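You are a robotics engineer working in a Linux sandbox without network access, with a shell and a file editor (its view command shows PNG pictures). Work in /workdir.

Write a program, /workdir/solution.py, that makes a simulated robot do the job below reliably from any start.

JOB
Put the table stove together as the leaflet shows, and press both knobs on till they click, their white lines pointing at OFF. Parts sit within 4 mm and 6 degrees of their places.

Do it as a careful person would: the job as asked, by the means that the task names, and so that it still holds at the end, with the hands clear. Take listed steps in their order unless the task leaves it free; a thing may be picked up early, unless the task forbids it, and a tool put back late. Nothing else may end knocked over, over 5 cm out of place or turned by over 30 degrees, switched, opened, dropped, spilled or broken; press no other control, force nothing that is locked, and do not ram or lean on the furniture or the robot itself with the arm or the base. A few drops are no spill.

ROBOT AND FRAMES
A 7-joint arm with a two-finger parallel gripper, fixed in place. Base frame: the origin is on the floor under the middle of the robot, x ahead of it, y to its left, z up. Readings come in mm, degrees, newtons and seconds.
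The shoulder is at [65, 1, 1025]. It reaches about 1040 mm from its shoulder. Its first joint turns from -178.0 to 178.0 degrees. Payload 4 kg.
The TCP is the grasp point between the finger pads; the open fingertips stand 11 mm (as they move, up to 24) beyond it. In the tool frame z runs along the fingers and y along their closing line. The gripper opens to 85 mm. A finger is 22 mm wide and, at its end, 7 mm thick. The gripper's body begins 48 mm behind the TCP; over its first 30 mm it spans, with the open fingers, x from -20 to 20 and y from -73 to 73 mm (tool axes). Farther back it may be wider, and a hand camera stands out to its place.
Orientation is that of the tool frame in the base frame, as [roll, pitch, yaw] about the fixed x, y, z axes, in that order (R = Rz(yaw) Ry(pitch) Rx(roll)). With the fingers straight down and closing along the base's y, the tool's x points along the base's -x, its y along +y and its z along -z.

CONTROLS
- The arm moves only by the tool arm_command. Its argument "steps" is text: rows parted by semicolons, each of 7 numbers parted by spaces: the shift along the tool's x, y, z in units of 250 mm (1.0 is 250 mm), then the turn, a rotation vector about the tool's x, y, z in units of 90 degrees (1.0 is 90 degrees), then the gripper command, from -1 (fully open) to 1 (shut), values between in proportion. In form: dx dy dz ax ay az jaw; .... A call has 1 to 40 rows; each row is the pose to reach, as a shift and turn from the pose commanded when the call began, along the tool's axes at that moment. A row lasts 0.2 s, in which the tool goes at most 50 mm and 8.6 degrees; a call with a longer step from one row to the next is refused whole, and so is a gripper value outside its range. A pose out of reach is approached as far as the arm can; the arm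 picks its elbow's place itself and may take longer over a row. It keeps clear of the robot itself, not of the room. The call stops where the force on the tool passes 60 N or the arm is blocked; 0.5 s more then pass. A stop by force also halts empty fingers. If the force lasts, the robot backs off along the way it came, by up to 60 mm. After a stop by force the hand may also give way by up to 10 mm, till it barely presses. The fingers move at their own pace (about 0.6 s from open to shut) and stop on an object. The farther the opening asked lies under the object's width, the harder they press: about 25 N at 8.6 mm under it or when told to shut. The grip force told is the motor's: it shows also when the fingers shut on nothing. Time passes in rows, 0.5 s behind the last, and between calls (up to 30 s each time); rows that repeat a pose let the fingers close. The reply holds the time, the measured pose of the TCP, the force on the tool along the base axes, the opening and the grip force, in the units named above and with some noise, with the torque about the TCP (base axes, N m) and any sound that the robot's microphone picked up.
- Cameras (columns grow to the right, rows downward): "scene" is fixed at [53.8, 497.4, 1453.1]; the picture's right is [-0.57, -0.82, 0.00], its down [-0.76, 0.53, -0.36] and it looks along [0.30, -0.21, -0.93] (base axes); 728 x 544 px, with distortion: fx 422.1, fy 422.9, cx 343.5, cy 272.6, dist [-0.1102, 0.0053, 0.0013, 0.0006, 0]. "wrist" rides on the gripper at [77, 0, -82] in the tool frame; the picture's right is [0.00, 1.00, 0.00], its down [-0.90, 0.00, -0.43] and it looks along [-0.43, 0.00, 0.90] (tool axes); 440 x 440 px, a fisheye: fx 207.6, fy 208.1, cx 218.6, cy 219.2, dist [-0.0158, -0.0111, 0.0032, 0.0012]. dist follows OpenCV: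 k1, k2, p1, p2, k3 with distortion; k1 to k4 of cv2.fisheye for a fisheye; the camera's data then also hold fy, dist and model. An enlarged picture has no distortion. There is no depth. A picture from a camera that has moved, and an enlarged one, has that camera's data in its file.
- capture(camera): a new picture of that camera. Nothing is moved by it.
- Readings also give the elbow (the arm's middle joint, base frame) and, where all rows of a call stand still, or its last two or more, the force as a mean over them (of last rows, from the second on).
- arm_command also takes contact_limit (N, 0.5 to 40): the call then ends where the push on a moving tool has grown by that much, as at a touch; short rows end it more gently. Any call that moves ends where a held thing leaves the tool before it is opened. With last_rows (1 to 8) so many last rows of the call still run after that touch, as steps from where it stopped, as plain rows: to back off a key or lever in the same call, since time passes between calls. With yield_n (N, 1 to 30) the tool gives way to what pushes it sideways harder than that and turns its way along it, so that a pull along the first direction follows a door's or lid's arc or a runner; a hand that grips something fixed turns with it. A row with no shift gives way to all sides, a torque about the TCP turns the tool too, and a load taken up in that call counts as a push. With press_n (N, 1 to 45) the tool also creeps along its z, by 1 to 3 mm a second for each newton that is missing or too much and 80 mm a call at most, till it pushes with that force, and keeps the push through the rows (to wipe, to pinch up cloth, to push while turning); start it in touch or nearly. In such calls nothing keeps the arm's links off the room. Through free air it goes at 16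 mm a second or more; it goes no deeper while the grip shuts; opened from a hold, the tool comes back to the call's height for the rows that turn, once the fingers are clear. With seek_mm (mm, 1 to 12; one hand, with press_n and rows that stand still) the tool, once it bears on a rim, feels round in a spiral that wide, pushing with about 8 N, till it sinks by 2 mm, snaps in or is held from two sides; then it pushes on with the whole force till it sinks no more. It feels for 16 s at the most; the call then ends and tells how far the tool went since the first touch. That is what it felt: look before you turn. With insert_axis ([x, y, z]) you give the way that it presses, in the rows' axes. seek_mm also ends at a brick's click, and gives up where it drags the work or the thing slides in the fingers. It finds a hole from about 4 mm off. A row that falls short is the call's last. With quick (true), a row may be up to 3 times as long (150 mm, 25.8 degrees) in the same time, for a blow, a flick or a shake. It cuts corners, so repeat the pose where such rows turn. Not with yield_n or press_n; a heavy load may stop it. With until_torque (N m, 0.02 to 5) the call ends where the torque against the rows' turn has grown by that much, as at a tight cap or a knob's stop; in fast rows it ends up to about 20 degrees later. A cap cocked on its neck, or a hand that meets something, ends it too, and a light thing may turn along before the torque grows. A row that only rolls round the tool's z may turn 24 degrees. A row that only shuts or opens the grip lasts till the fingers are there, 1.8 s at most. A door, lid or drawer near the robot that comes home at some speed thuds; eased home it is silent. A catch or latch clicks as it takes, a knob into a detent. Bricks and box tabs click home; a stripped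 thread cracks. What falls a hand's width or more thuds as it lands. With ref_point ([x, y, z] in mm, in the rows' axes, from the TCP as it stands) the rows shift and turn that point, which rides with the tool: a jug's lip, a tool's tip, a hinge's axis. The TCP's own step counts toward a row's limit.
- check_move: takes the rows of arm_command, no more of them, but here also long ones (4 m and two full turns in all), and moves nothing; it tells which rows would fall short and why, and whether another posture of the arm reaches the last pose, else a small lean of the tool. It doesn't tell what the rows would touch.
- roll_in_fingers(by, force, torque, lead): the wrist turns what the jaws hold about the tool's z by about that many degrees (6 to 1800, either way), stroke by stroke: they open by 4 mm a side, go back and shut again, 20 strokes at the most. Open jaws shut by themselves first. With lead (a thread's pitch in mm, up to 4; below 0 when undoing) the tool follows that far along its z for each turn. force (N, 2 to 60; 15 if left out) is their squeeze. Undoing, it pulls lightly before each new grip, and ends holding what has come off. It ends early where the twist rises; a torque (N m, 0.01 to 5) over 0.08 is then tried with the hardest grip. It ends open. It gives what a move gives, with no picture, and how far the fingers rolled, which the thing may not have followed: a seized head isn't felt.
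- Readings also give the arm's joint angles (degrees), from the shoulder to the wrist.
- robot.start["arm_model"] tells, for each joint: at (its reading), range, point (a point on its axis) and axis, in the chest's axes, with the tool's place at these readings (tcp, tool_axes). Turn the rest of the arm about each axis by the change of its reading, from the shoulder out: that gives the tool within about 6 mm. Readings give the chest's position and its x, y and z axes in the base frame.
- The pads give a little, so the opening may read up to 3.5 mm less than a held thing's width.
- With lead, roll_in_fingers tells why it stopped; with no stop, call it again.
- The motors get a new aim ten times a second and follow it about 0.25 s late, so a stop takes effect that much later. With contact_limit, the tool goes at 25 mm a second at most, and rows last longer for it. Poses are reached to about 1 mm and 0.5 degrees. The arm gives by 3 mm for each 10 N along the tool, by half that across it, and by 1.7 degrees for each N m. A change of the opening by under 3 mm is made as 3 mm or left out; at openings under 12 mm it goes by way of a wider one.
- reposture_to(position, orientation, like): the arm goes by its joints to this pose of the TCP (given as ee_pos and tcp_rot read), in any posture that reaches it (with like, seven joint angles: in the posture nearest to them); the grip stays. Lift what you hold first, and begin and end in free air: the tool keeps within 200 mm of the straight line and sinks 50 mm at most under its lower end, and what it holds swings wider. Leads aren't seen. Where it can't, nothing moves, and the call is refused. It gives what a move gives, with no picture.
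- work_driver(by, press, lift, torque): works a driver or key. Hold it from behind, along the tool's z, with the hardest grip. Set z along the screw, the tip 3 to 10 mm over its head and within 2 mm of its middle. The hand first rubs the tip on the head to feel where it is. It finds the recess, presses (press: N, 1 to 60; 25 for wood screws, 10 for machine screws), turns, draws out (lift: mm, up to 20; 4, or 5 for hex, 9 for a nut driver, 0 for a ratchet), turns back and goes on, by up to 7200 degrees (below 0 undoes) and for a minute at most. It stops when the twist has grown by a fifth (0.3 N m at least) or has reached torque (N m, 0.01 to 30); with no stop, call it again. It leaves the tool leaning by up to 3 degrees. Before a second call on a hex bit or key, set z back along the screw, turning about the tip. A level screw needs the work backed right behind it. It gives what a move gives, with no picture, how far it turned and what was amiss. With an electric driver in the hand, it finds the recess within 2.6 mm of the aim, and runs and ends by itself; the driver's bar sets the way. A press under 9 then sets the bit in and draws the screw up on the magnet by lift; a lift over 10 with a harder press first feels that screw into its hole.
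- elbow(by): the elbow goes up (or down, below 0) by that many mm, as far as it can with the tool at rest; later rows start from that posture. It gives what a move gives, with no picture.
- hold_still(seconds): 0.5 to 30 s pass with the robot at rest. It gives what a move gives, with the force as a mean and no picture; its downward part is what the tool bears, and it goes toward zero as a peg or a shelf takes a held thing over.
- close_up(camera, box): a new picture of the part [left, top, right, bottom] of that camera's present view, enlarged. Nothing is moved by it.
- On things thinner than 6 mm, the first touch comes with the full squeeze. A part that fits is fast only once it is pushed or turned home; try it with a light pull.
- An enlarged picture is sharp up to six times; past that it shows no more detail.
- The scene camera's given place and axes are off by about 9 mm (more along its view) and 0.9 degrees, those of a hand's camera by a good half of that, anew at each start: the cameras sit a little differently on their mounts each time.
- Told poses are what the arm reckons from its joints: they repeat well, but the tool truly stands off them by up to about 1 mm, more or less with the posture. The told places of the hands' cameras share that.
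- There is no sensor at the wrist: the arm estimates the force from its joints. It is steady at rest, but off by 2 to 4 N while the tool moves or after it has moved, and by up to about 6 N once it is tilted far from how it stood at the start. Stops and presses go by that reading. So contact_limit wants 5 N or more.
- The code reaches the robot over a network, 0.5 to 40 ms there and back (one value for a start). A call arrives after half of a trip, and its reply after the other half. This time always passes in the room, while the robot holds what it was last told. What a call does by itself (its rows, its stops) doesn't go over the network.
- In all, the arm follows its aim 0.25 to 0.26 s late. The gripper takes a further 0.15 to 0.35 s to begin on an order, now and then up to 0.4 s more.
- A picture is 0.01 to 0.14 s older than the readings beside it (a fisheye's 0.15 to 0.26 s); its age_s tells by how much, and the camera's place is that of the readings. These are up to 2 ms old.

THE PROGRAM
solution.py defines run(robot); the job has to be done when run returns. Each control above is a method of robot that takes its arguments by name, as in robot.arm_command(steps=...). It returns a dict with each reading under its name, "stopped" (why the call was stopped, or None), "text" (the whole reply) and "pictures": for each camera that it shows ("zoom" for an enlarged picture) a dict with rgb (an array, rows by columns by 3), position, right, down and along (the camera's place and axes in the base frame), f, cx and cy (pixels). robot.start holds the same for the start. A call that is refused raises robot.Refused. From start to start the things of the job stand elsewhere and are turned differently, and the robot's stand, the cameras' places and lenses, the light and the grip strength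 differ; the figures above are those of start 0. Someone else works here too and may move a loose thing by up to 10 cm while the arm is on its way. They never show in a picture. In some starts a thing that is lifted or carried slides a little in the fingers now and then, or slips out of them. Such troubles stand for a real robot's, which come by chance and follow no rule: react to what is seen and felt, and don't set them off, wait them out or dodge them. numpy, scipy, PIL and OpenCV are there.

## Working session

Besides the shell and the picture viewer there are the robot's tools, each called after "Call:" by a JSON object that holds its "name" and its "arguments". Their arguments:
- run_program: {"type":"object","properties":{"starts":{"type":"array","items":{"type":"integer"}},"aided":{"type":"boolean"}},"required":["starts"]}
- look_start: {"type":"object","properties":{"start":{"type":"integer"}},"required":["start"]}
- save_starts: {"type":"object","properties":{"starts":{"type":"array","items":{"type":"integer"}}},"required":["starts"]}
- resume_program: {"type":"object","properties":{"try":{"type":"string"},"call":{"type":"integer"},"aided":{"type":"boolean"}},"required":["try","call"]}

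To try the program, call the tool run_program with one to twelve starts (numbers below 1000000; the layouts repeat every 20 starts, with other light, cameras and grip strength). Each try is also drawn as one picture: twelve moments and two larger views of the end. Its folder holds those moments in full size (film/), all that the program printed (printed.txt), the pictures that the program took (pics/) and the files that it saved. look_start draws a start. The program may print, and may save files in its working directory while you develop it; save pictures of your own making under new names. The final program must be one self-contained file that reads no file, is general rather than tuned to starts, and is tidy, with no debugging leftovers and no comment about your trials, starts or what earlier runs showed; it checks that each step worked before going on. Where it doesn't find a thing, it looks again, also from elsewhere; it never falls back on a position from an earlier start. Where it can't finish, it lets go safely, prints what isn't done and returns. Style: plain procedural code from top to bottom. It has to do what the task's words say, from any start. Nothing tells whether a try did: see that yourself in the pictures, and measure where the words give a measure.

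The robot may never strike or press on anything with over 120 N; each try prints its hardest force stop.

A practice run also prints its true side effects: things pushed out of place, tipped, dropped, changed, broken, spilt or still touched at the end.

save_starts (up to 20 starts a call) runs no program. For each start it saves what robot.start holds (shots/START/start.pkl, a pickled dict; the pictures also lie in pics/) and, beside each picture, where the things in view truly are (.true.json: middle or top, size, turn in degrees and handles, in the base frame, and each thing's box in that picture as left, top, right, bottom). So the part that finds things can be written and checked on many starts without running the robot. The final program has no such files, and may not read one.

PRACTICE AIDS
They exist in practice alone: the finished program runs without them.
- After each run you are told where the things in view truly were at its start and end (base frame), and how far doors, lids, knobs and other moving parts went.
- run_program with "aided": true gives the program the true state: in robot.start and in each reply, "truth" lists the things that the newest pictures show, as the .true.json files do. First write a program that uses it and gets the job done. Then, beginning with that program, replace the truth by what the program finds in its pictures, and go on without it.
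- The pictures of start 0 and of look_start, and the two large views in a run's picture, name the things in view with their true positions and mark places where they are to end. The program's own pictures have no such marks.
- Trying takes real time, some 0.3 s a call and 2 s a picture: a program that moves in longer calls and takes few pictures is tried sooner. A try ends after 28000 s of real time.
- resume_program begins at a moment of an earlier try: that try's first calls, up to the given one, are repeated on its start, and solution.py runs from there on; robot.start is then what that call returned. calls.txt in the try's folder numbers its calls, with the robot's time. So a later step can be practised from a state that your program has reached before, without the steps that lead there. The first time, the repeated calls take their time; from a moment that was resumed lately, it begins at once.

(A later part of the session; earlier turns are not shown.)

View /workdir/v/m.png

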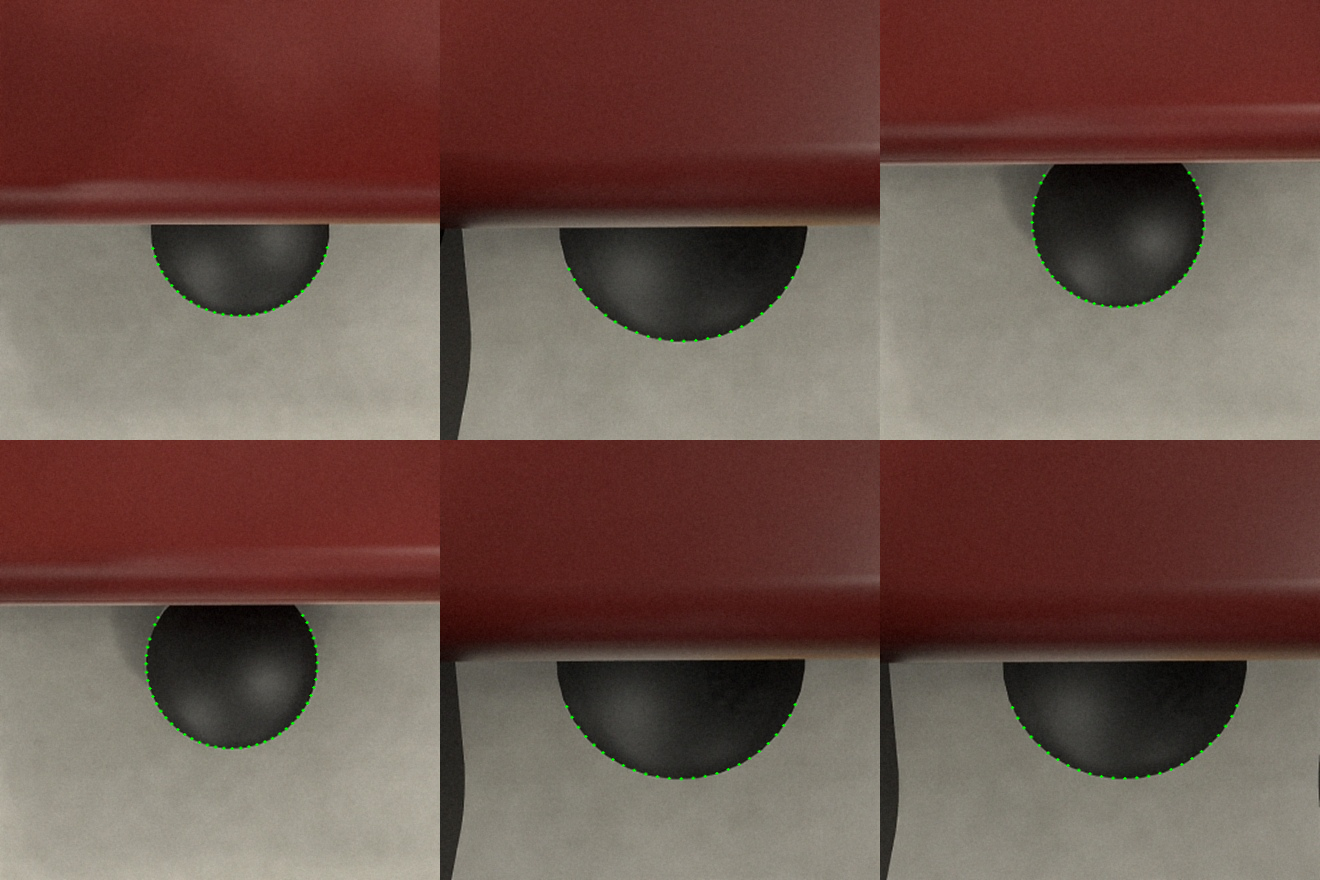

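```bash
cd /workdir && ls && wc -l src/*.py && cat build.sh && cat src/e_job.py
```

```text
__pycache__
a1.py
a2.py
a3.py
a4.py
an.py
build.sh
devlib.py
ds.py
dv.py
ex.py
m4.npy
mont.py
pics
rep.sh
runs
shots
solution.py
src
src_v1
src_v2
src_v2b
src_v3
src_v4
start0
sub.py
t2.py
t3.py
t_cal.py
t_h2.py
t_h3.py
t_h4.py
t_hand.py
t_lean.py
t_m.py
t_parts.py
t_r2.py
t_red.py
t_reg.py
t_s2.py
t_sup.py
t_surv.py
t_unw.py
v
  164 src/a_motion.py
  162 src/b_shapes.py
  256 src/c_vision.py
  306 src/d_look.py
  130 src/dev_aided.py
  419 src/e_job.py
  153 src/f_fallen.py
   69 src/z_dev.py
 1659 total
#!/bin/bash
cd /workdir; cat src/a_motion.py src/b_shapes.py src/c_vision.py src/d_look.py src/f_fallen.py src/e_job.py > solution.py
[ "$1" = final ] || cat src/z_dev.py $2 >> solution.py
python3 -m py_compile solution.py && wc -l solution.py


# ---------------------------------------------------------------- choosing a grip

def posts(but=None):
    """Upright cylinders (x, y, top, radius) that enclose the parts and what stands out of the stove."""
    rows = [[*on_stove(at, z)[0], radius] for at, z, radius in STOVE_POSTS]
    parts = [(thing["kind"], thing["pose"]) for thing in state["loose"] if thing is not but]
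    for kind, (p, R) in parts + [(kind, seat_of(kind, at)) for kind, at in state["placed"]]:
        radius, height = SIZES[kind]
        if kind == "support":
            rows += [[*(p + R @ (unit(a) * r + UP * height)), 13] for a in (0, 90, 180, 270) for r in (53, 78)]
            radius, height = 80, 6
        rows.append([*(p + UP * (height + radius * np.hypot(*R[:2, 2]))), radius])
    return np.array(rows)


def hand_points(gap):
    """Points on the outside of the fingers, the gripper, the wrist and the camera, in tool axes."""
    tip, half = tip_length(gap), gap / 2
    slices = [(-11, 11, half + 7, tip), (-11, 11, half + 11, tip - 12), (-11, 11, half + 16, tip - 25),
              (-19, 19, half + 32, tip - 40), (-20, 20, half + 32, -55), (-40, 40, 40, -78), (-50, 45, 50, -105),
              (-50, 45, 50, -130), (-45, 45, 45, -160), (-48, 48, 48, -210), (-55, 55, 55, -310), (50, 98, 22, -64)]
    return np.array([(x, y, z) for x0, x1, w, z in slices for x in (x0, (x0 + x1) / 2, x1) for y in (-w, 0, w)])


def crowding(points, obstacles, bounds):
    """By how much points come closer than is comfortable to obstacles, the stove or the edge of the known space."""
    def distance(out):
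        return np.linalg.norm(np.maximum(out, 0), axis=-1) + np.minimum(out.max(-1), 0)

    aside = np.linalg.norm(points[:, None, :2] - obstacles[:, :2], axis=2) - obstacles[:, 3]
    to_things = distance(np.stack([aside, points[:, None, 2] - obstacles[:, 2]], -1)).min()
    local = (points - state["stove"][0]) @ spin(state["away"] - 90)
    to_stove = distance(np.column_stack([abs(local[:, :2]) - STOVE_HALF, local[:, 2]])).min()
    beyond = max(0, bounds[0] - local[:, 0].min(), local[:, 0].max() - bounds[1], local[:, 1].max() - bounds[2])
    return max(0, 12 - to_things) ** 2 / 4 + max(0, 14 - to_stove) ** 2 / 4 + beyond / 2


def awkwardness(p, axes, points, obstacles, behind):
    """What speaks against a pose that the hand comes down to. It may go as far as `behind` the stove's middle."""
    twist = abs(wrap(heading_of(axes) - outward(p)))
    bounds = (*state["bounds"][:2], max(state["bounds"][2], behind))
    return (10 * (out_of_reach(p, axes) + out_of_reach(p + UP * 70, axes)) + 0.04 * twist + max(0, twist - 160)
            + crowding(p + points @ axes.T, obstacles, bounds))


def slant_of(axes):
    """The turn by which a part leans, if it does so by more than the camera may be off."""
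    return axes @ level(axes).T if tilt_of(axes) > 3 else np.eye(3)


def grip_pose(kind, pose, heading, lean):
    """The hand's pose when it holds a part with this pose. A support is held by the arm nearest the wrist."""
    width, tips = GRIPS[kind]
    axes, slant = hand_axes(heading, lean), slant_of(pose[1])
    if kind == "support":
        offset = UP * 59 - unit(heading) * 54 - axes[:, 2] * (tip_length(width) - 11)
    else:
        offset = UP * (tips + 11 * abs(np.sin(np.radians(lean)))) - axes[:, 2] * tip_length(width)
    return pose[0] + slant @ offset, slant @ axes


def standoff(kind, heading):
    """From a seat to where its part is held so that the camera sees the seat past it."""
    return -unit(heading) * (0 if kind == "support" else SIZES[kind][0] + 38)


def plan_grip(thing, seat):
    """The heading and lean to take a part with, and the heading to set it down with."""
    kind, obstacles = thing["kind"], posts(but=thing)
    points = hand_points(GRIPS[kind][0] + OPENING)
    spots = [((other["pose"][0] - state["stove"][0]) @ spin(state["away"] - 90), SIZES[other["kind"]][0])
             for other in state["loose"] + [thing]]
    state["bounds"] = (min(state["bounds"][0], *(p[0] - r for p, r in spots)),
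                       max(state["bounds"][1], *(p[0] + r for p, r in spots)), state["bounds"][2])

    def cost(pose, heading, lean, behind):
        p, axes = grip_pose(kind, pose, heading, lean)
        eye = {"position": p + axes @ state["camera at"] + UP * 20}
        hidden = behind_stove(eye, pose[0] + SIZES[kind][0] * np.array([unit(a) for a in range(0, 360, 45)])).mean()
        return awkwardness(p, axes, points, obstacles, behind) + 12 * hidden

    def take_cost(heading, lean):
        barred = sum(abs(wrap(heading - other, 180)) < 25 for other in state["barred"])
        return cost(thing["pose"], heading, lean, spots[-1][0][1] + spots[-1][1] + 30) + 40 * barred

    def put_cost(heading, lean):
        aiming = grip_pose(kind, (seat[0] + standoff(kind, heading) + UP * 70, seat[1]), heading, lean)
        return cost(seat, heading, lean, 0) + 10 * out_of_reach(*aiming)

    yaw, seat_yaw = yaw_of(thing["pose"][1]), yaw_of(seat[1])
    if kind == "knob":
        choices = [([yaw + a], [seat_yaw + a]) for a in (0, 180)]
    elif kind == "support":
        choices = [(yaw + np.arange(0, 360, 90), seat_yaw + np.arange(0, 360, 90))]
    else:
        choices = [(state["away"] + np.arange(-165, 166, 15), outward(seat[0]) + np.array([0, -30, 30]))]
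    plans = []
    for lean in range(-12, 46, 3):
        for takes, sets in choices:
            taking = min((take_cost(heading, lean), heading) for heading in takes)
            putting = min((put_cost(heading, lean), heading) for heading in sets)
            plans.append((taking[0] + putting[0] + abs(lean), taking[1], lean, putting[1]))
    return min(plans)[1:]


# ---------------------------------------------------------------- taking a part

def held_pose():
    return state["p"] + state["R"] @ state["held"][0], state["R"] @ state["held"][1]


def set_held(pose):
    state["held"] = (pose[0] - state["p"]) @ state["R"], state["R"].T @ pose[1]


def hand_pose_for(pose):
    """Where the hand must be for the part that it holds to have this pose."""
    axes = pose[1] @ state["held"][1].T
    return pose[0] - axes @ state["held"][0], axes


def holds(kind):
    """Whether the opening of the fingers fits the part."""
    return GRIPS[kind][0] - min(4, GRIPS[kind][0] / 2) < state["gap"] < GRIPS[kind][0] + 4


def check_hold(robot, kind):
    """See how the part lies in the fingers, where it may have slid or swung. False if it has gone or slid far."""
    rest(robot)
    if not holds(kind):
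        return False
    pose, quality = fit_in_hand(look_at(robot, kind, held_pose(), 10), kind, held_pose())
    if quality > 0.5:
        set_held(pose)
    return quality > 0.5


def let_go(robot, kind):
    """Open the fingers, which is safe only with the part standing, and draw the hand up."""
    if not holds(kind):
        state["dropped"][kind] = state["p"]
    set_gap(robot, GRIPS[kind][0] + OPENING)
    move(robot, state["p"] + UP * 65, step=20)
    set_gap(robot, min(85, GRIPS[kind][0] + 40), wait=False)
    state["held"] = None


def approach(robot, thing, seat):
    """Bring the open fingers over a part and measure it. Returns the part, as it now lies, and the plan to grip it."""
    kind = thing["kind"]
    heading, lean, _ = plan_grip(thing, seat)
    set_gap(robot, min(85, GRIPS[kind][0] + 40), wait=False)
    for _ in range(3):
        p, axes = grip_pose(kind, thing["pose"], heading, lean)
        if np.linalg.norm((p - state["p"])[:2]) < 25 and abs(wrap(heading_of(axes) - heading_of(state["R"]))) < 20:
            move(robot, p + UP * 75, axes)
            rest(robot)
        else:
            travel(robot, p + UP * 75, axes)
        look_around(robot)
        pose, quality = measure(robot, kind, thing["pose"], 12, free=kind != "knob")
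        seen = {"kind": kind, "pose": pose, "score": quality}
        if quality < 0.58:
            state["loose"] = [other for other in state["loose"] if other["kind"] != kind or apart(other, thing)]
            return None, None
        thing = seen
        state["loose"] = [other for other in state["loose"] if apart(other, thing)] + [thing]
        plan = plan_grip(thing, seat)
        if abs(wrap(plan[0] - heading)) < 16 and abs(plan[1] - lean) < 7:
            return thing, plan
        heading, lean, _ = plan
    return None, None


def take(robot, thing, plan):
    """Look once more from just above the part, grip it and lift it. True if it is in the hand."""
    kind, (heading, lean, _) = thing["kind"], plan
    width, tips = GRIPS[kind]
    above = slant_of(thing["pose"][1]) @ UP * (SIZES[kind][1] - tips + 9)
    p, axes = grip_pose(kind, thing["pose"], heading, lean)
    set_gap(robot, width + OPENING, wait=False)
    stopped = move(robot, p + above + UP * 20, axes, step=15) or move(robot, p + above, axes, step=10, contact_limit=10)
    rest(robot)
    pose, quality = measure(robot, kind, thing["pose"], 4, turns=(-2, 0, 2), free=kind != "knob")
    state["loose"] = [other for other in state["loose"] if other is not thing]
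    if not stopped and quality > 0.55:
        if kind in ("support", "knob"):
            heading += wrap(yaw_of(pose[1]) - heading, 90)
        p, axes = grip_pose(kind, pose, heading, lean)
        settle(robot, p + above, axes)
        move(robot, p, axes, step=3, contact_limit=8)
        stopped = state["p"][2] > p[2] + 2.5
    if stopped:
        state["barred"].append(heading)
    if stopped or quality <= 0.55:
        move(robot, state["p"] + UP * 60, step=20)
        return False
    settle(robot, p, axes, 0.6)
    set_gap(robot, 0)
    set_held((pose[0] - axes[:, 1] * ((pose[0] - state["p"]) @ axes[:, 1]), pose[1]))
    if holds(kind) and not move(robot, state["p"] + UP * 20, step=4, contact_limit=15) and check_hold(robot, kind):
        return True
    if holds(kind):
        state["barred"].append(heading)
    put_back(robot, kind)
    return False


def put_back(robot, kind):
    """Lower whatever the fingers still hold until it stands, and let go."""
    rest(robot)
    if holds(kind):
        move(robot, state["p"] - UP * (held_pose()[0][2] - table_height() + 2), step=3, contact_limit=7)
    let_go(robot, kind)


# ---------------------------------------------------------------- setting a part in its place

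def carry(robot, kind, goal):
    """Carry the part, upright and just high enough, to above a pose. Returns why it stopped, or None."""
    p, R = held_pose()
    obstacles = posts()
    path = np.linspace(p[:2], goal[0][:2], 40)
    gaps = np.linalg.norm(path[:, None] - obstacles[:, :2], axis=2).min(0) - obstacles[:, 3] - SIZES[kind][0]
    aside, above = (120, 26) if kind == "support" else (25, 16)
    z = max(state["stove"][0][2] + 14, *obstacles[gaps < aside, 2], goal[0][2]) + above
    return (move(robot, *hand_pose_for((np.array([*p[:2], z]), level(R))), step=20)
            or move(robot, *hand_pose_for((np.array([*goal[0][:2], z]), goal[1])), step=30))


def aim(robot, kind, at, seat, heading):
    """Carry the part up to its seat and measure what it goes on. Returns the seat as seen, or None."""
    mark, z = GOES_ON[kind]
    mark = f"{'large' if at == LARGE_BURNER else 'small'} tube" if mark == "tube" else mark
    R = level(held_pose()[1])
    R = spin(heading - heading_of(state["R"])) @ R
    if kind in ("support", "knob"):
        R = spin(wrap(yaw_of(seat[1]) - yaw_of(R), 90)) @ R
    for further in (0, 25):
        stopped = carry(robot, kind, (seat[0] + standoff(kind, heading) - unit(heading) * further, R))
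        if stopped or not check_hold(robot, kind):
            return None
        (p, _), quality = measure(robot, mark, on_stove(at, z), 6 + further, free=False)
        if quality > 0.6:
            centring = np.clip((on_stove(at, z)[0] - p) / 2, -0.5, 0.5) * (mark in GRIPS)
            return p + centring + UP * (SEATS[kind][0] - z), R
    return None


def lower(robot, kind, seat):
    """Set the part down on its seat until it touches. Returns how far above the seat it came to a stop."""
    hover = seat[0] + UP * (SEATS[kind][1] + 4), seat[1]
    p, axes = hand_pose_for(hover)
    over = np.array([*p[:2], max(p[2], state["p"][2])])
    if move(robot, over, axes, step=20) or move(robot, p, axes, step=8, contact_limit=10) or settle(robot, p, axes):
        return None
    for _ in range(2):
        move(robot, p - UP * (SEATS[kind][1] + 9), axes, step=1.5, contact_limit=6)
        if not holds(kind):
            return None
        if held_pose()[0][2] - seat[0][2] < SEATED:
            break
    return held_pose()[0][2] - seat[0][2]


def feel_for_seat(robot):
    """Let the part feel its way from a rim into its seat, and leave the hand resting lightly."""
    down = [float(v) for v in -UP @ state["R"]]
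    if not send(robot, [(state["p"], state["R"])] * 3, press_n=10, seek_mm=3, insert_axis=down)["stopped"]:
        move(robot, state["p"] - UP * 12, step=1.5, contact_limit=5)


def press_home(robot):
    """Push straight down, harder and harder, and take back what the arm has given. True if the part has clicked,
    or else withstands a light pull."""
    top, pushed, stopped = state["p"][2], 0, None
    while not (state["clicked"] or stopped or pushed >= 40 or state["force"][2] > 42):
        stopped = send(robot, [(state["p"] - UP * 2, state["R"])] * 3)["stopped"]
        pushed += 2
    if not stopped:
        send(robot, [(state["p"] + UP * max(0, pushed - (top - state["p"][2]) - 1), state["R"])] * 3)
    if not state["clicked"]:
        top = state["p"][2]
        move(robot, state["p"] + UP * 15, step=1.5, contact_limit=6)
        state["clicked"] = holds("knob") and state["p"][2] < top + 2
    return state["clicked"]


def set_in_place(robot, kind, at, seat, heading):
    """Bring the held part to its seat and push it home. True if it got there."""
    for _ in range(3):
        goal = aim(robot, kind, at, seat, heading)
        if goal is None:
            return False
        height = lower(robot, kind, goal)
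        on_rim = height is not None and height > SEATED
        if on_rim and check_hold(robot, kind) and held_pose()[0][2] - goal[0][2] > SEATED:
            feel_for_seat(robot)
        if not holds(kind):
            return False
        if held_pose()[0][2] - goal[0][2] < SEATED and (kind != "knob" or press_home(robot)):
            return True
        move(robot, state["p"] + UP * (SEATS[kind][1] + 6), step=5)
    return False


def sits(kind, pose, seat):
    """Whether a part with this pose is in its place, with a margin for what the camera may be off."""
    off = pose[0] - seat[0]
    yaw = wrap(yaw_of(pose[1]) - yaw_of(seat[1]), {"support": 90, "knob": 360}.get(kind, 1))
    centred = np.linalg.norm(off[:2]) < (2.8 if kind == "support" else 3.6)
    return centred and abs(off[2]) < 3.5 and tilt_of(pose[1]) < 4 and abs(yaw) < 5


def inspect(robot, kind, seat):
    """Measure the part at a seat, from other sides if it seems amiss or has fallen before.
    Returns whether it sits, and the part as seen, or None if it is not there."""
    radius, height = SIZES[kind]
    thing = None
    for twist in (60, -60, 0) if kind in state["dropped"] else (None, 0, 50):
        if twist is None:
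            rest(robot)
        else:
            face(robot, seat[0] + UP * height / 2, 190 + radius / 2, outward(seat[0]) + twist, 15)
        pose, quality = measure(robot, kind, seat, 8, turns=None if "head" in kind else (-6, -3, 0, 3, 6))
        if quality > 0.55:
            thing = {"kind": kind, "pose": pose, "score": quality}
            if sits(kind, pose, seat):
                return True, thing
    return False, thing


# ---------------------------------------------------------------- the job

def fit_part(robot, kind, at, count):
    """Put one of the `count` loose parts of a kind in its place. True once it is seen to sit there."""
    last = misplaced = None
    state.update(clicked=False, barred=[])
    for _ in range(9):
        seat = seat_of(kind, at)
        choice = [misplaced] if misplaced else seek_part(robot, kind, count, last)
        if not choice:
            return False
        thing = min(choice, key=lambda thing: np.linalg.norm(thing["pose"][0] - seat[0]))
        last = thing["pose"][0]
        thing, plan = approach(robot, thing, seat)
        misplaced = None
        if thing is None:
            continue
        if take(robot, thing, plan):
            source = thing["pose"][0], level(held_pose()[1])
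            if not set_in_place(robot, kind, at, seat, plan[2]) and holds(kind):
                carry(robot, kind, source)
                put_back(robot, kind)
                check_stove(robot)
            else:
                last = held_pose()[0]
                let_go(robot, kind)
        if np.linalg.norm((last - seat[0])[:2]) < 60:
            seated, misplaced = inspect(robot, kind, seat)
            if not seated and check_stove(robot):
                seated, misplaced = inspect(robot, kind, seat_of(kind, at))
            if seated and (kind != "knob" or state["clicked"]):
                return True
    return False


def begin(robot):
    """Set up what is known at the start."""
    state["clicked"] = False      # whether a click has been heard in the present step
    note(robot.start)
    lens = robot.start["pictures"]["wrist"]
    chest = np.array(robot.start["chest position"])
    first, second = robot.start["arm_model"]["point"][:2]
    state.update({
        "shoulder": chest + [first[0], first[1], second[2]],
        "jaw": -1.0,              # the gripper command
        "lens": lens,             # the hand camera, with its told place and axes in the tool frame
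        "camera at": (lens["position"] - state["p"]) @ state["R"],
        "camera axes": state["R"].T @ np.column_stack([lens["right"], lens["down"], lens["along"]]),
        "mount": np.zeros(6),     # by how much it truly is shifted and turned from there
        "held": None,             # the pose of the part in the hand, in the tool frame
        "loose": [],              # the parts seen lying about
        "placed": [],             # the steps that are done
        "barred": [],             # the headings from which taking the present part has gone wrong
        "dropped": {},            # for each kind, where one has slipped out or was laid down after that
        "bounds": (-STOVE_HALF[0] - 60, STOVE_HALF[0] + 60, STOVE_HALF[1] + 45),    # free space: left, right, behind
    })


def assemble(robot):
    """Find the stove and the parts, do the steps in their order, and take the hand away."""
    if not (find_stove(robot) and calibrate(robot)):
        print("The stove was not found.")
        return
    for right, away, twist in SURVEY:
        look_down(robot, beside_stove(right, away, 0), twist)
    for i, (kind, at) in enumerate(STEPS):
        if not fit_part(robot, kind, at, [other for other, _ in STEPS[i:]].count(kind)):
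            break
        state["placed"].append((kind, at))
    face(robot, beside_stove(0, -60, 0), 300, state["away"], 25)


def run(robot):
    begin(robot)
    try:
        assemble(robot)
    except robot.Refused as refusal:
        print("The robot refused a call:", refusal)
        if state["held"]:
            put_back(robot, STEPS[len(state["placed"])][0])
    left = STEPS[len(state["placed"]):]
    if left:
        print("Not done:", ", ".join(kind for kind, _ in left))
    else:
        print("The stove is put together, with both knobs at OFF.")
```

```bash
cd /workdir && cat src/a_motion.py src/b_shapes.py
```

```text
"""Put the table stove together as its leaflet shows: drip trays, burner cups, burner heads, simmer cap, pan supports,
and last the two knobs, pressed on with their white lines at OFF.

The stove is found by its red top, and its dots and tubes then serve to calibrate the hand camera. Each part is found
by fitting its outline to pictures, and is measured again before the grip, in the hand, and in its place. A part that
has been moved or has slipped out is looked for anew; if it has fallen over, it is stood up first.

Lengths are in mm and angles in degrees. A pose is a position and a matrix of axes, both in the base frame.
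"""
import cv2
import numpy as np
from scipy.optimize import least_squares
from scipy.spatial.transform import Rotation

UP = np.array([0.0, 0.0, 1.0])
WRIST_BACK = 310.0            # from the TCP back to the middle of the wrist
UPPER_ARM, FOREARM = 421.0, 314.0
REACH = (270.0, 712.0)        # comfortable distances from the shoulder to the wrist

state = {}                    # what is known of the hand, its camera, the stove and the parts; see begin()


# ---------------------------------------------------------------- geometry

def unit(angle):
    return np.array([np.cos(np.radians(angle)), np.sin(np.radians(angle)), 0.0])


def wrap(angle, period=360.0):
    return (angle + period / 2) % period - period / 2


def angle_of(v):
    return np.degrees(np.arctan2(v[1], v[0]))


def turn(vector):
    return Rotation.from_rotvec(vector, degrees=True).as_matrix()


def spin(angle):
    return turn(UP * angle)


def tilt_of(axes):
    return np.degrees(np.arccos(np.clip(axes[2, 2], -1, 1)))


def level(axes):
    """The same axes, set upright by the shortest turn."""
    return turn(np.degrees(np.cross(axes[:, 2], UP)) / np.sinc(tilt_of(axes) / 180)) @ axes


def yaw_of(axes):
    return angle_of(level(axes)[:, 0])


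def outward(p):
    """The direction from the robot's shoulder to a point."""
    return angle_of(p - state["shoulder"])


def hand_axes(heading, lean):
    """Tool axes with the camera on the side of `heading` and the fingers leaning that way."""
    z = unit(heading) * np.sin(np.radians(lean)) - UP * np.cos(np.radians(lean))
    x = unit(heading) * np.cos(np.radians(lean)) + UP * np.sin(np.radians(lean))
    return np.column_stack([x, np.cross(z, x), z])


def heading_of(axes):
    return angle_of(np.cross(UP, axes[:, 1]))


def tip_length(gap):
    """How far the fingertips stand beyond the TCP at this opening."""
    return np.sqrt(57.15 ** 2 - (gap / 2 - 4.9) ** 2) - 32.9


def out_of_reach(p, axes):
    """By how much a pose is too far or too near, bends the wrist too much, or sets the upper arm upright,
    where the elbow may swing round."""
    wrist = p - WRIST_BACK * axes[:, 2] - state["shoulder"]
    span = np.linalg.norm(wrist)
    bend = np.arccos(np.clip((UPPER_ARM ** 2 + span ** 2 - FOREARM ** 2) / (2 * UPPER_ARM * span), -1, 1))
    slant = np.arccos(wrist[2] / span) - bend
    forearm = wrist - UPPER_ARM * (unit(angle_of(wrist)) * np.sin(slant) + UP * np.cos(slant))
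    flex = np.degrees(np.arccos(np.clip(forearm @ axes[:, 2] / np.linalg.norm(forearm), -1, 1)))
    return max(0.0, REACH[0] - span, span - REACH[1]) + 3 * max(0.0, 9 - np.degrees(slant), flex - 114)


# ---------------------------------------------------------------- moving

def note(reply):
    """Keep the readings of a reply."""
    state["p"] = np.array(reply["ee_pos"], float)
    state["R"] = Rotation.from_euler("xyz", reply["tcp_rot"], degrees=True).as_matrix()
    state["gap"] = reply["finger_gap"]
    state["force"] = np.array(reply["ft_force"], float)
    state["joints"] = reply["joint angles"]
    heard = reply.get("text", "").partition("heard")[2]
    state["clicked"] |= "snap" in heard or "click" in heard
    return reply


def send(robot, poses, **options):
    """Run through poses (position, axes), taken relative to the hand's measured pose."""
    p, R = state["p"], state["R"]
    rows = [[*(R.T @ (q - p) / 250), *(Rotation.from_matrix(R.T @ Q).as_rotvec(degrees=True) / 90), state["jaw"]]
            for q, Q in poses]
    steps = "; ".join(" ".join(f"{v:.6f}" for v in row) for row in rows)
    return note(robot.arm_command(steps=steps, **options))


def move(robot, p, axes=None, step=40.0, **options):
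    """Go straight to a pose, turning the way round that the wrist allows. Returns why it stopped, or None."""
    axes = state["R"] if axes is None else axes
    for _ in range(8):
        p0, R0 = state["p"], state["R"]
        twist0 = state["joints"][6] + wrap(heading_of(R0) - outward(p0) - state["joints"][6])
        twist1 = twist0 + wrap(heading_of(axes) - outward(p) - twist0)
        if abs(twist1) > max(186, abs(twist0) + 8):
            twist1 = wrap(twist1)
        swing = twist1 - twist0 + wrap(outward(p) - outward(p0))
        tilt = Rotation.from_matrix(R0.T @ spin(-swing) @ axes).as_rotvec(degrees=True)
        n = int(max(1, np.ceil(np.linalg.norm(p - p0) / step), np.ceil((abs(swing) + np.linalg.norm(tilt)) / 7.5)))
        poses = [(p0 + (p - p0) * s, spin(swing * s) @ R0 @ turn(tilt * s)) for s in np.arange(1, n + 1) / n]
        rows = 20 if abs(swing) > 120 else 40
        stopped = send(robot, poses[:rows], **options)["stopped"]
        if not stopped and np.linalg.norm(state["p"] - poses[:rows][-1][0]) > 6:
            stopped = "the arm falls short"
        if stopped or n <= rows:
            return stopped
    return "the hand does not get there"


def settle(robot, p, axes, within=0.35):
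    """Trim away what the arm has fallen short of a pose close by."""
    for _ in range(3):
        off = Rotation.from_matrix(state["R"].T @ axes).magnitude()
        if np.linalg.norm(p - state["p"]) < within and np.degrees(off) < 0.35:
            break
        stopped = move(robot, p, axes)
        if stopped:
            return stopped
    return None


def move_by_joints(robot, p, axes):
    """Go to a pose in free air, ending in the arm's plain posture with the elbow up."""
    angles = Rotation.from_matrix(axes).as_euler("xyz", degrees=True)
    plain = [outward(p), 25, 0, 70, 0, 85, wrap(heading_of(axes) - outward(p))]
    note(robot.reposture_to(position=p.tolist(), orientation=angles.tolist(), like=[float(q) for q in plain]))


def set_gap(robot, gap, wait=True):
    """Ask for an opening of the fingers, now or with the next move."""
    state["jaw"] = float(np.clip(1 - 2 * gap / 85, -1, 1))
    if wait:
        send(robot, [(state["p"], state["R"])] * 4)


def rest(robot):
    """Let the arm come to rest, so that pictures and readings agree."""
    note(robot.hold_still(seconds=0.5))


# ---------------------------------------------------------------- the stove and its parts

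# The stove's frame lies in the middle of its top; x runs to the small burner and y from the knobs to OFF.
STOVE_HALF = np.array([260.0, 135.0])
STOVE_HEIGHT = 70.0
RED_LENGTH = 499.0            # of the red part of its top
WORK_HEIGHT = 800.0           # a first guess of the height of its top
LARGE_BURNER, SMALL_BURNER = (-135.0, 29.7), (135.0, 29.7)
PANEL, LEFT_SPINDLE, RIGHT_SPINDLE = (0.0, -95.3), (-45.0, -95.3), (45.0, -95.3)
MARKS = [("panel", PANEL), ("large tube", LARGE_BURNER), ("small tube", SMALL_BURNER)]

# What stands out of the stove (tubes, spindles and the inlet at its side): place, top and radius.
STOVE_POSTS = [(LARGE_BURNER, 14, 19), (SMALL_BURNER, 14, 19), (LEFT_SPINDLE, 14, 3), (RIGHT_SPINDLE, 14, 3),
               ((270, 80), -25, 14)]

# The leaflet's steps.
STEPS = [("tray", LARGE_BURNER), ("tray", SMALL_BURNER), ("large cup", LARGE_BURNER), ("small cup", SMALL_BURNER),
         ("large head", LARGE_BURNER), ("small head", SMALL_BURNER), ("cap", LARGE_BURNER),
         ("support", LARGE_BURNER), ("support", SMALL_BURNER), ("knob", LEFT_SPINDLE), ("knob", RIGHT_SPINDLE)]

# Radius and height.
SIZES = {"tray": (70, 12.5), "large cup": (29.5, 32), "small cup": (23.5, 32), "large head": (29.5, 19),
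         "small head": (23.5, 19), "cap": (14, 19), "support": (90, 64), "knob": (20, 26),
         "panel": (82, 0), "dots": (36, 0), "large tube": (19, 14), "small tube": (19, 14)}

# The turns to try for a thing whose turn shows in a picture.
TURNS = {"large head": np.arange(0, 10, 1.5), "small head": np.arange(0, 10, 1.5), "support": np.arange(0, 90, 1.5),
         "knob": np.arange(0, 360, 4), "panel": (-2, 0, 2)}

# The width of a part between the fingers, and the height of the fingertips over its base.
GRIPS = {"tray": (48, 3.5), "large cup": (59, 17), "small cup": (47, 17), "large head": (59, 7), "small head": (47, 7),
         "cap": (28, 9), "support": (5, 48), "knob": (12, 11)}
OPENING = 15.0                # by how much the open fingers are wider than the part

# The height of a fitted part's base over the stove's top, and how deep it sinks into or round what it goes on.
SEATS = {"tray": (0, 14), "large cup": (2, 12), "small cup": (2, 12), "large head": (28, 7), "small head": (28, 7),
         "cap": (39, 9), "support": (0, 13), "knob": (1, 13)}
SEATED = 2.8                  # a part that stops higher than this over its seat has met a rim

# What the camera aims at to set a part down, and the height of that thing's base.
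GOES_ON = {"tray": ("tube", 0), "large cup": ("tube", 0), "small cup": ("tube", 0), "large head": ("large cup", 2),
           "small head": ("small cup", 2), "cap": ("large head", 28), "support": ("tray", 0), "knob": ("dots", 0)}

# Where the camera looks down on the table: to the right of the stove's middle, beyond it, and the hand's twist.
SURVEY = [(-360, -10, 0), (-330, -235, 0), (0, -235, 0), (330, -235, 0), (360, -10, 0)]
SECOND_SURVEY = [(0, -40, 0), (-180, -310, 0), (180, -310, 0), (0, -200, 90), (-300, -200, -70), (300, -200, 70),
                 (-340, 90, -30), (340, 90, 30)]


# ---------------------------------------------------------------- their shapes, as edges seen from above
# An edge point has up to four places; the one that forms the outline from the camera is used. Its normal points
# away from the material, and its sign tells whether the picture gets brighter (+1) or darker (-1) that way.

def edge(base, normal, profile, sign):
    profile = np.array(list(profile) + [profile[-1]] * (4 - len(profile)), float)
    places = base[:, None] + normal[:, None] * profile[None, :, :1] + UP * profile[None, :, 1:]
    return places, normal, np.full(len(base), sign)


def circle(profile, sign=0, count=40, at=(0, 0)):
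    """A round outline from (radius, height) pairs; negative radii make it the outline of a hole."""
    normal = np.array([unit(a) for a in np.arange(count) * 360 / count])
    return edge(np.tile([*at, 0.0], (count, 1)), normal, profile, sign)


def line(facing, offset, span, heights, sign, count):
    """A straight edge that faces a direction, `offset` from the middle and reaching over `span` to its left."""
    base = np.outer(np.linspace(*span, count), unit(facing + 90))
    return edge(base, np.tile(unit(facing), (count, 1)), [(offset, z) for z in heights], sign)


def shape(channel, *edges):
    """Edges joined into one model, with the colour channel in which they show best."""
    places, normals, signs = (np.concatenate(part) for part in zip(*edges))
    return {"channel": channel, "places": places, "normals": normals, "signs": signs}


def cup_shape(r):
    return shape("pale", circle([(8.85, 24.5)], 1, 48), circle([(r - 5.1, 31.15)], 0, 32),
                 circle([(r - 4.1, 32.15)], 0, 32), circle([(r, 31.6)], 0, 32))


def head_shape(r):
    ports = [circle([(0.72, 17)], 1, 4, unit(a)[:2] * (r - 3.4)) for a in range(0, 360, 10)]
    return shape("red", circle([(r, 14.8)], 0, 48), *ports)


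def support_arm(a):
    heights = (50.5, 63.3)
    return [line(a + 90, 2.3, (-86, -45), heights, 1, 8), line(a - 90, 2.3, (45, 86), heights, 1, 8),
            line(a, 89.9, (-1, 1), heights[1:], 1, 3), line(a + 180, -42.3, (-1, 1), heights, 1, 3)]


def dots_shape(*spindles):
    """The large and the small white dot beside each of some spindles."""
    return shape("pale", *[circle([(r, 0.2)], -1, 16, (x + dx, dy))
                           for x in spindles for r, dx, dy in ((4.95, -31.2, 1.95), (3.05, 0, -29.0))])


SUPPORT_RING = [circle([(79.6, 0), (79.6, 6)], 1, 48), circle([(-72.6, 0), (-72.6, 6)], 1, 48)]
KNOB_SKIRT = circle([(19.9, -0.3), (19.9, 2.9)], 1, 48)
KNOB_LINE = [line(90, 1.4, (-15, -4), (26.1,), -1, 10), line(-90, 1.4, (4, 15), (26.1,), -1, 10),
             line(0, 16.25, (-0.6, 0.6), (26.1,), -1, 6), line(180, -2.8, (-0.6, 0.6), (26.1,), -1, 6)]
SHAPES = {
    "tray": shape("pale", circle([(69.9, 12.5)], 0, 48), circle([(68.3, 12.1)], 0, 48), circle([(62.8, 2.1)], 0, 48),
                  circle([(24.5, 11.9)], 0, 24), circle([(21, 12.3)], 0, 24)),
    "large cup": cup_shape(29.5),
    "small cup": cup_shape(23.5),
    "large head": head_shape(29.5),
    "small head": head_shape(23.5),
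    "cap": shape("red", circle([(14, 7.6), (14, 16.7)], 1, 64)),
    "support": shape("red", SUPPORT_RING[0], *[e for a in (0, 90, 180, 270) for e in support_arm(a)]),
    "knob": shape("red", KNOB_SKIRT, *KNOB_LINE),
    "panel": dots_shape(LEFT_SPINDLE[0], RIGHT_SPINDLE[0]),
    "dots": dots_shape(0),
    "large tube": shape("pale", circle([(19, 13.8)], -1, 32), circle([(-15.5, 12.8)], -1, 32)),
    "small tube": shape("pale", circle([(19, 13.8)], -1, 32), circle([(-12.4, 12.8)], -1, 32)),
}

# Coarser shapes, for a whole picture of the table.
FROM_AFAR = {
    "support": shape("red", *SUPPORT_RING),
    "tray": shape("pale", circle([(69.2, 12.3)], 0, 40), circle([(62.8, 2.1)], 0, 40), circle([(22.5, 12)], 0, 16)),
    "large head": shape("brass", circle([(29.5, 14.8)], -1, 32), circle([(-10, 18)], -1, 8)),
    "small head": shape("brass", circle([(23.5, 14.8)], -1, 32)),
    "large cup": shape("pale", circle([(8.85, 24.5)], 1, 24), circle([(24.9, 31.5)], 0, 24),
                       circle([(29.5, 31.6)], 0, 16)),
    "small cup": shape("pale", circle([(8.85, 24.5)], 1, 24), circle([(18.9, 31.5)], 0, 24),
                       circle([(23.5, 31.6)], 0, 16)),
    "knob": shape("red", circle([(19.9, 0), (19.9, 2.9)], 1, 32)),
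    "cap": shape("red", circle([(14, 7.6), (14, 16.7)], 1, 32)),
}


# ---------------------------------------------------------------- the parts that can fall over, as solids

def drum(*profile):
    """Points on a round piece, from (radius, height) pairs."""
    return np.array([unit(a) * r + UP * z for r, z in profile for a in range(0, 360, 10)])


def solid(width, middle, tilts, *pieces):
    """A part as two convex pieces round the height where it is `width` wide, with the tilts at which it can lie."""
    return {"channel": "any", "width": width, "rests": tilts, "pieces": [piece - UP * middle for piece in pieces],
            "signs": np.zeros(48)}


KNOB_BLADE = np.array([(x, y, z) for x in (-6, 6) for y in (-19, 19) for z in (3, 26)], float)
SOLIDS = {
    "cap": solid(28, 12, (180, 90, 62), drum((9, 0), (9.8, 1), (9.8, 7.6)), drum((14, 7.6), (14, 16.7), (9, 18.8))),
    "large head": solid(59, 10.5, (180, 90), drum((22, 0), (23.5, 1.5), (23.5, 6)),
                        drum((29.5, 6), (29.5, 14.8), (26, 17), (15, 19))),
    "small head": solid(47, 10.5, (180, 90), drum((16, 0), (17.5, 1.5), (17.5, 6)),
                        drum((23.5, 6), (23.5, 14.8), (20, 17), (12, 19))),
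    "large cup": solid(59, 24, (180, 90, 50), drum((13, 0), (14.5, 1.5), (14.5, 13)),
                       drum((26, 13), (29.5, 16), (29.5, 32))),
    "small cup": solid(47, 24, (180, 90, 55), drum((10, 0), (11.5, 1.5), (11.5, 13)),
                       drum((20, 13), (23.5, 16), (23.5, 32))),
    "knob": solid(39, 14, (180, 121), drum((19.9, 0), (19.9, 2.9)), KNOB_BLADE),
}
```

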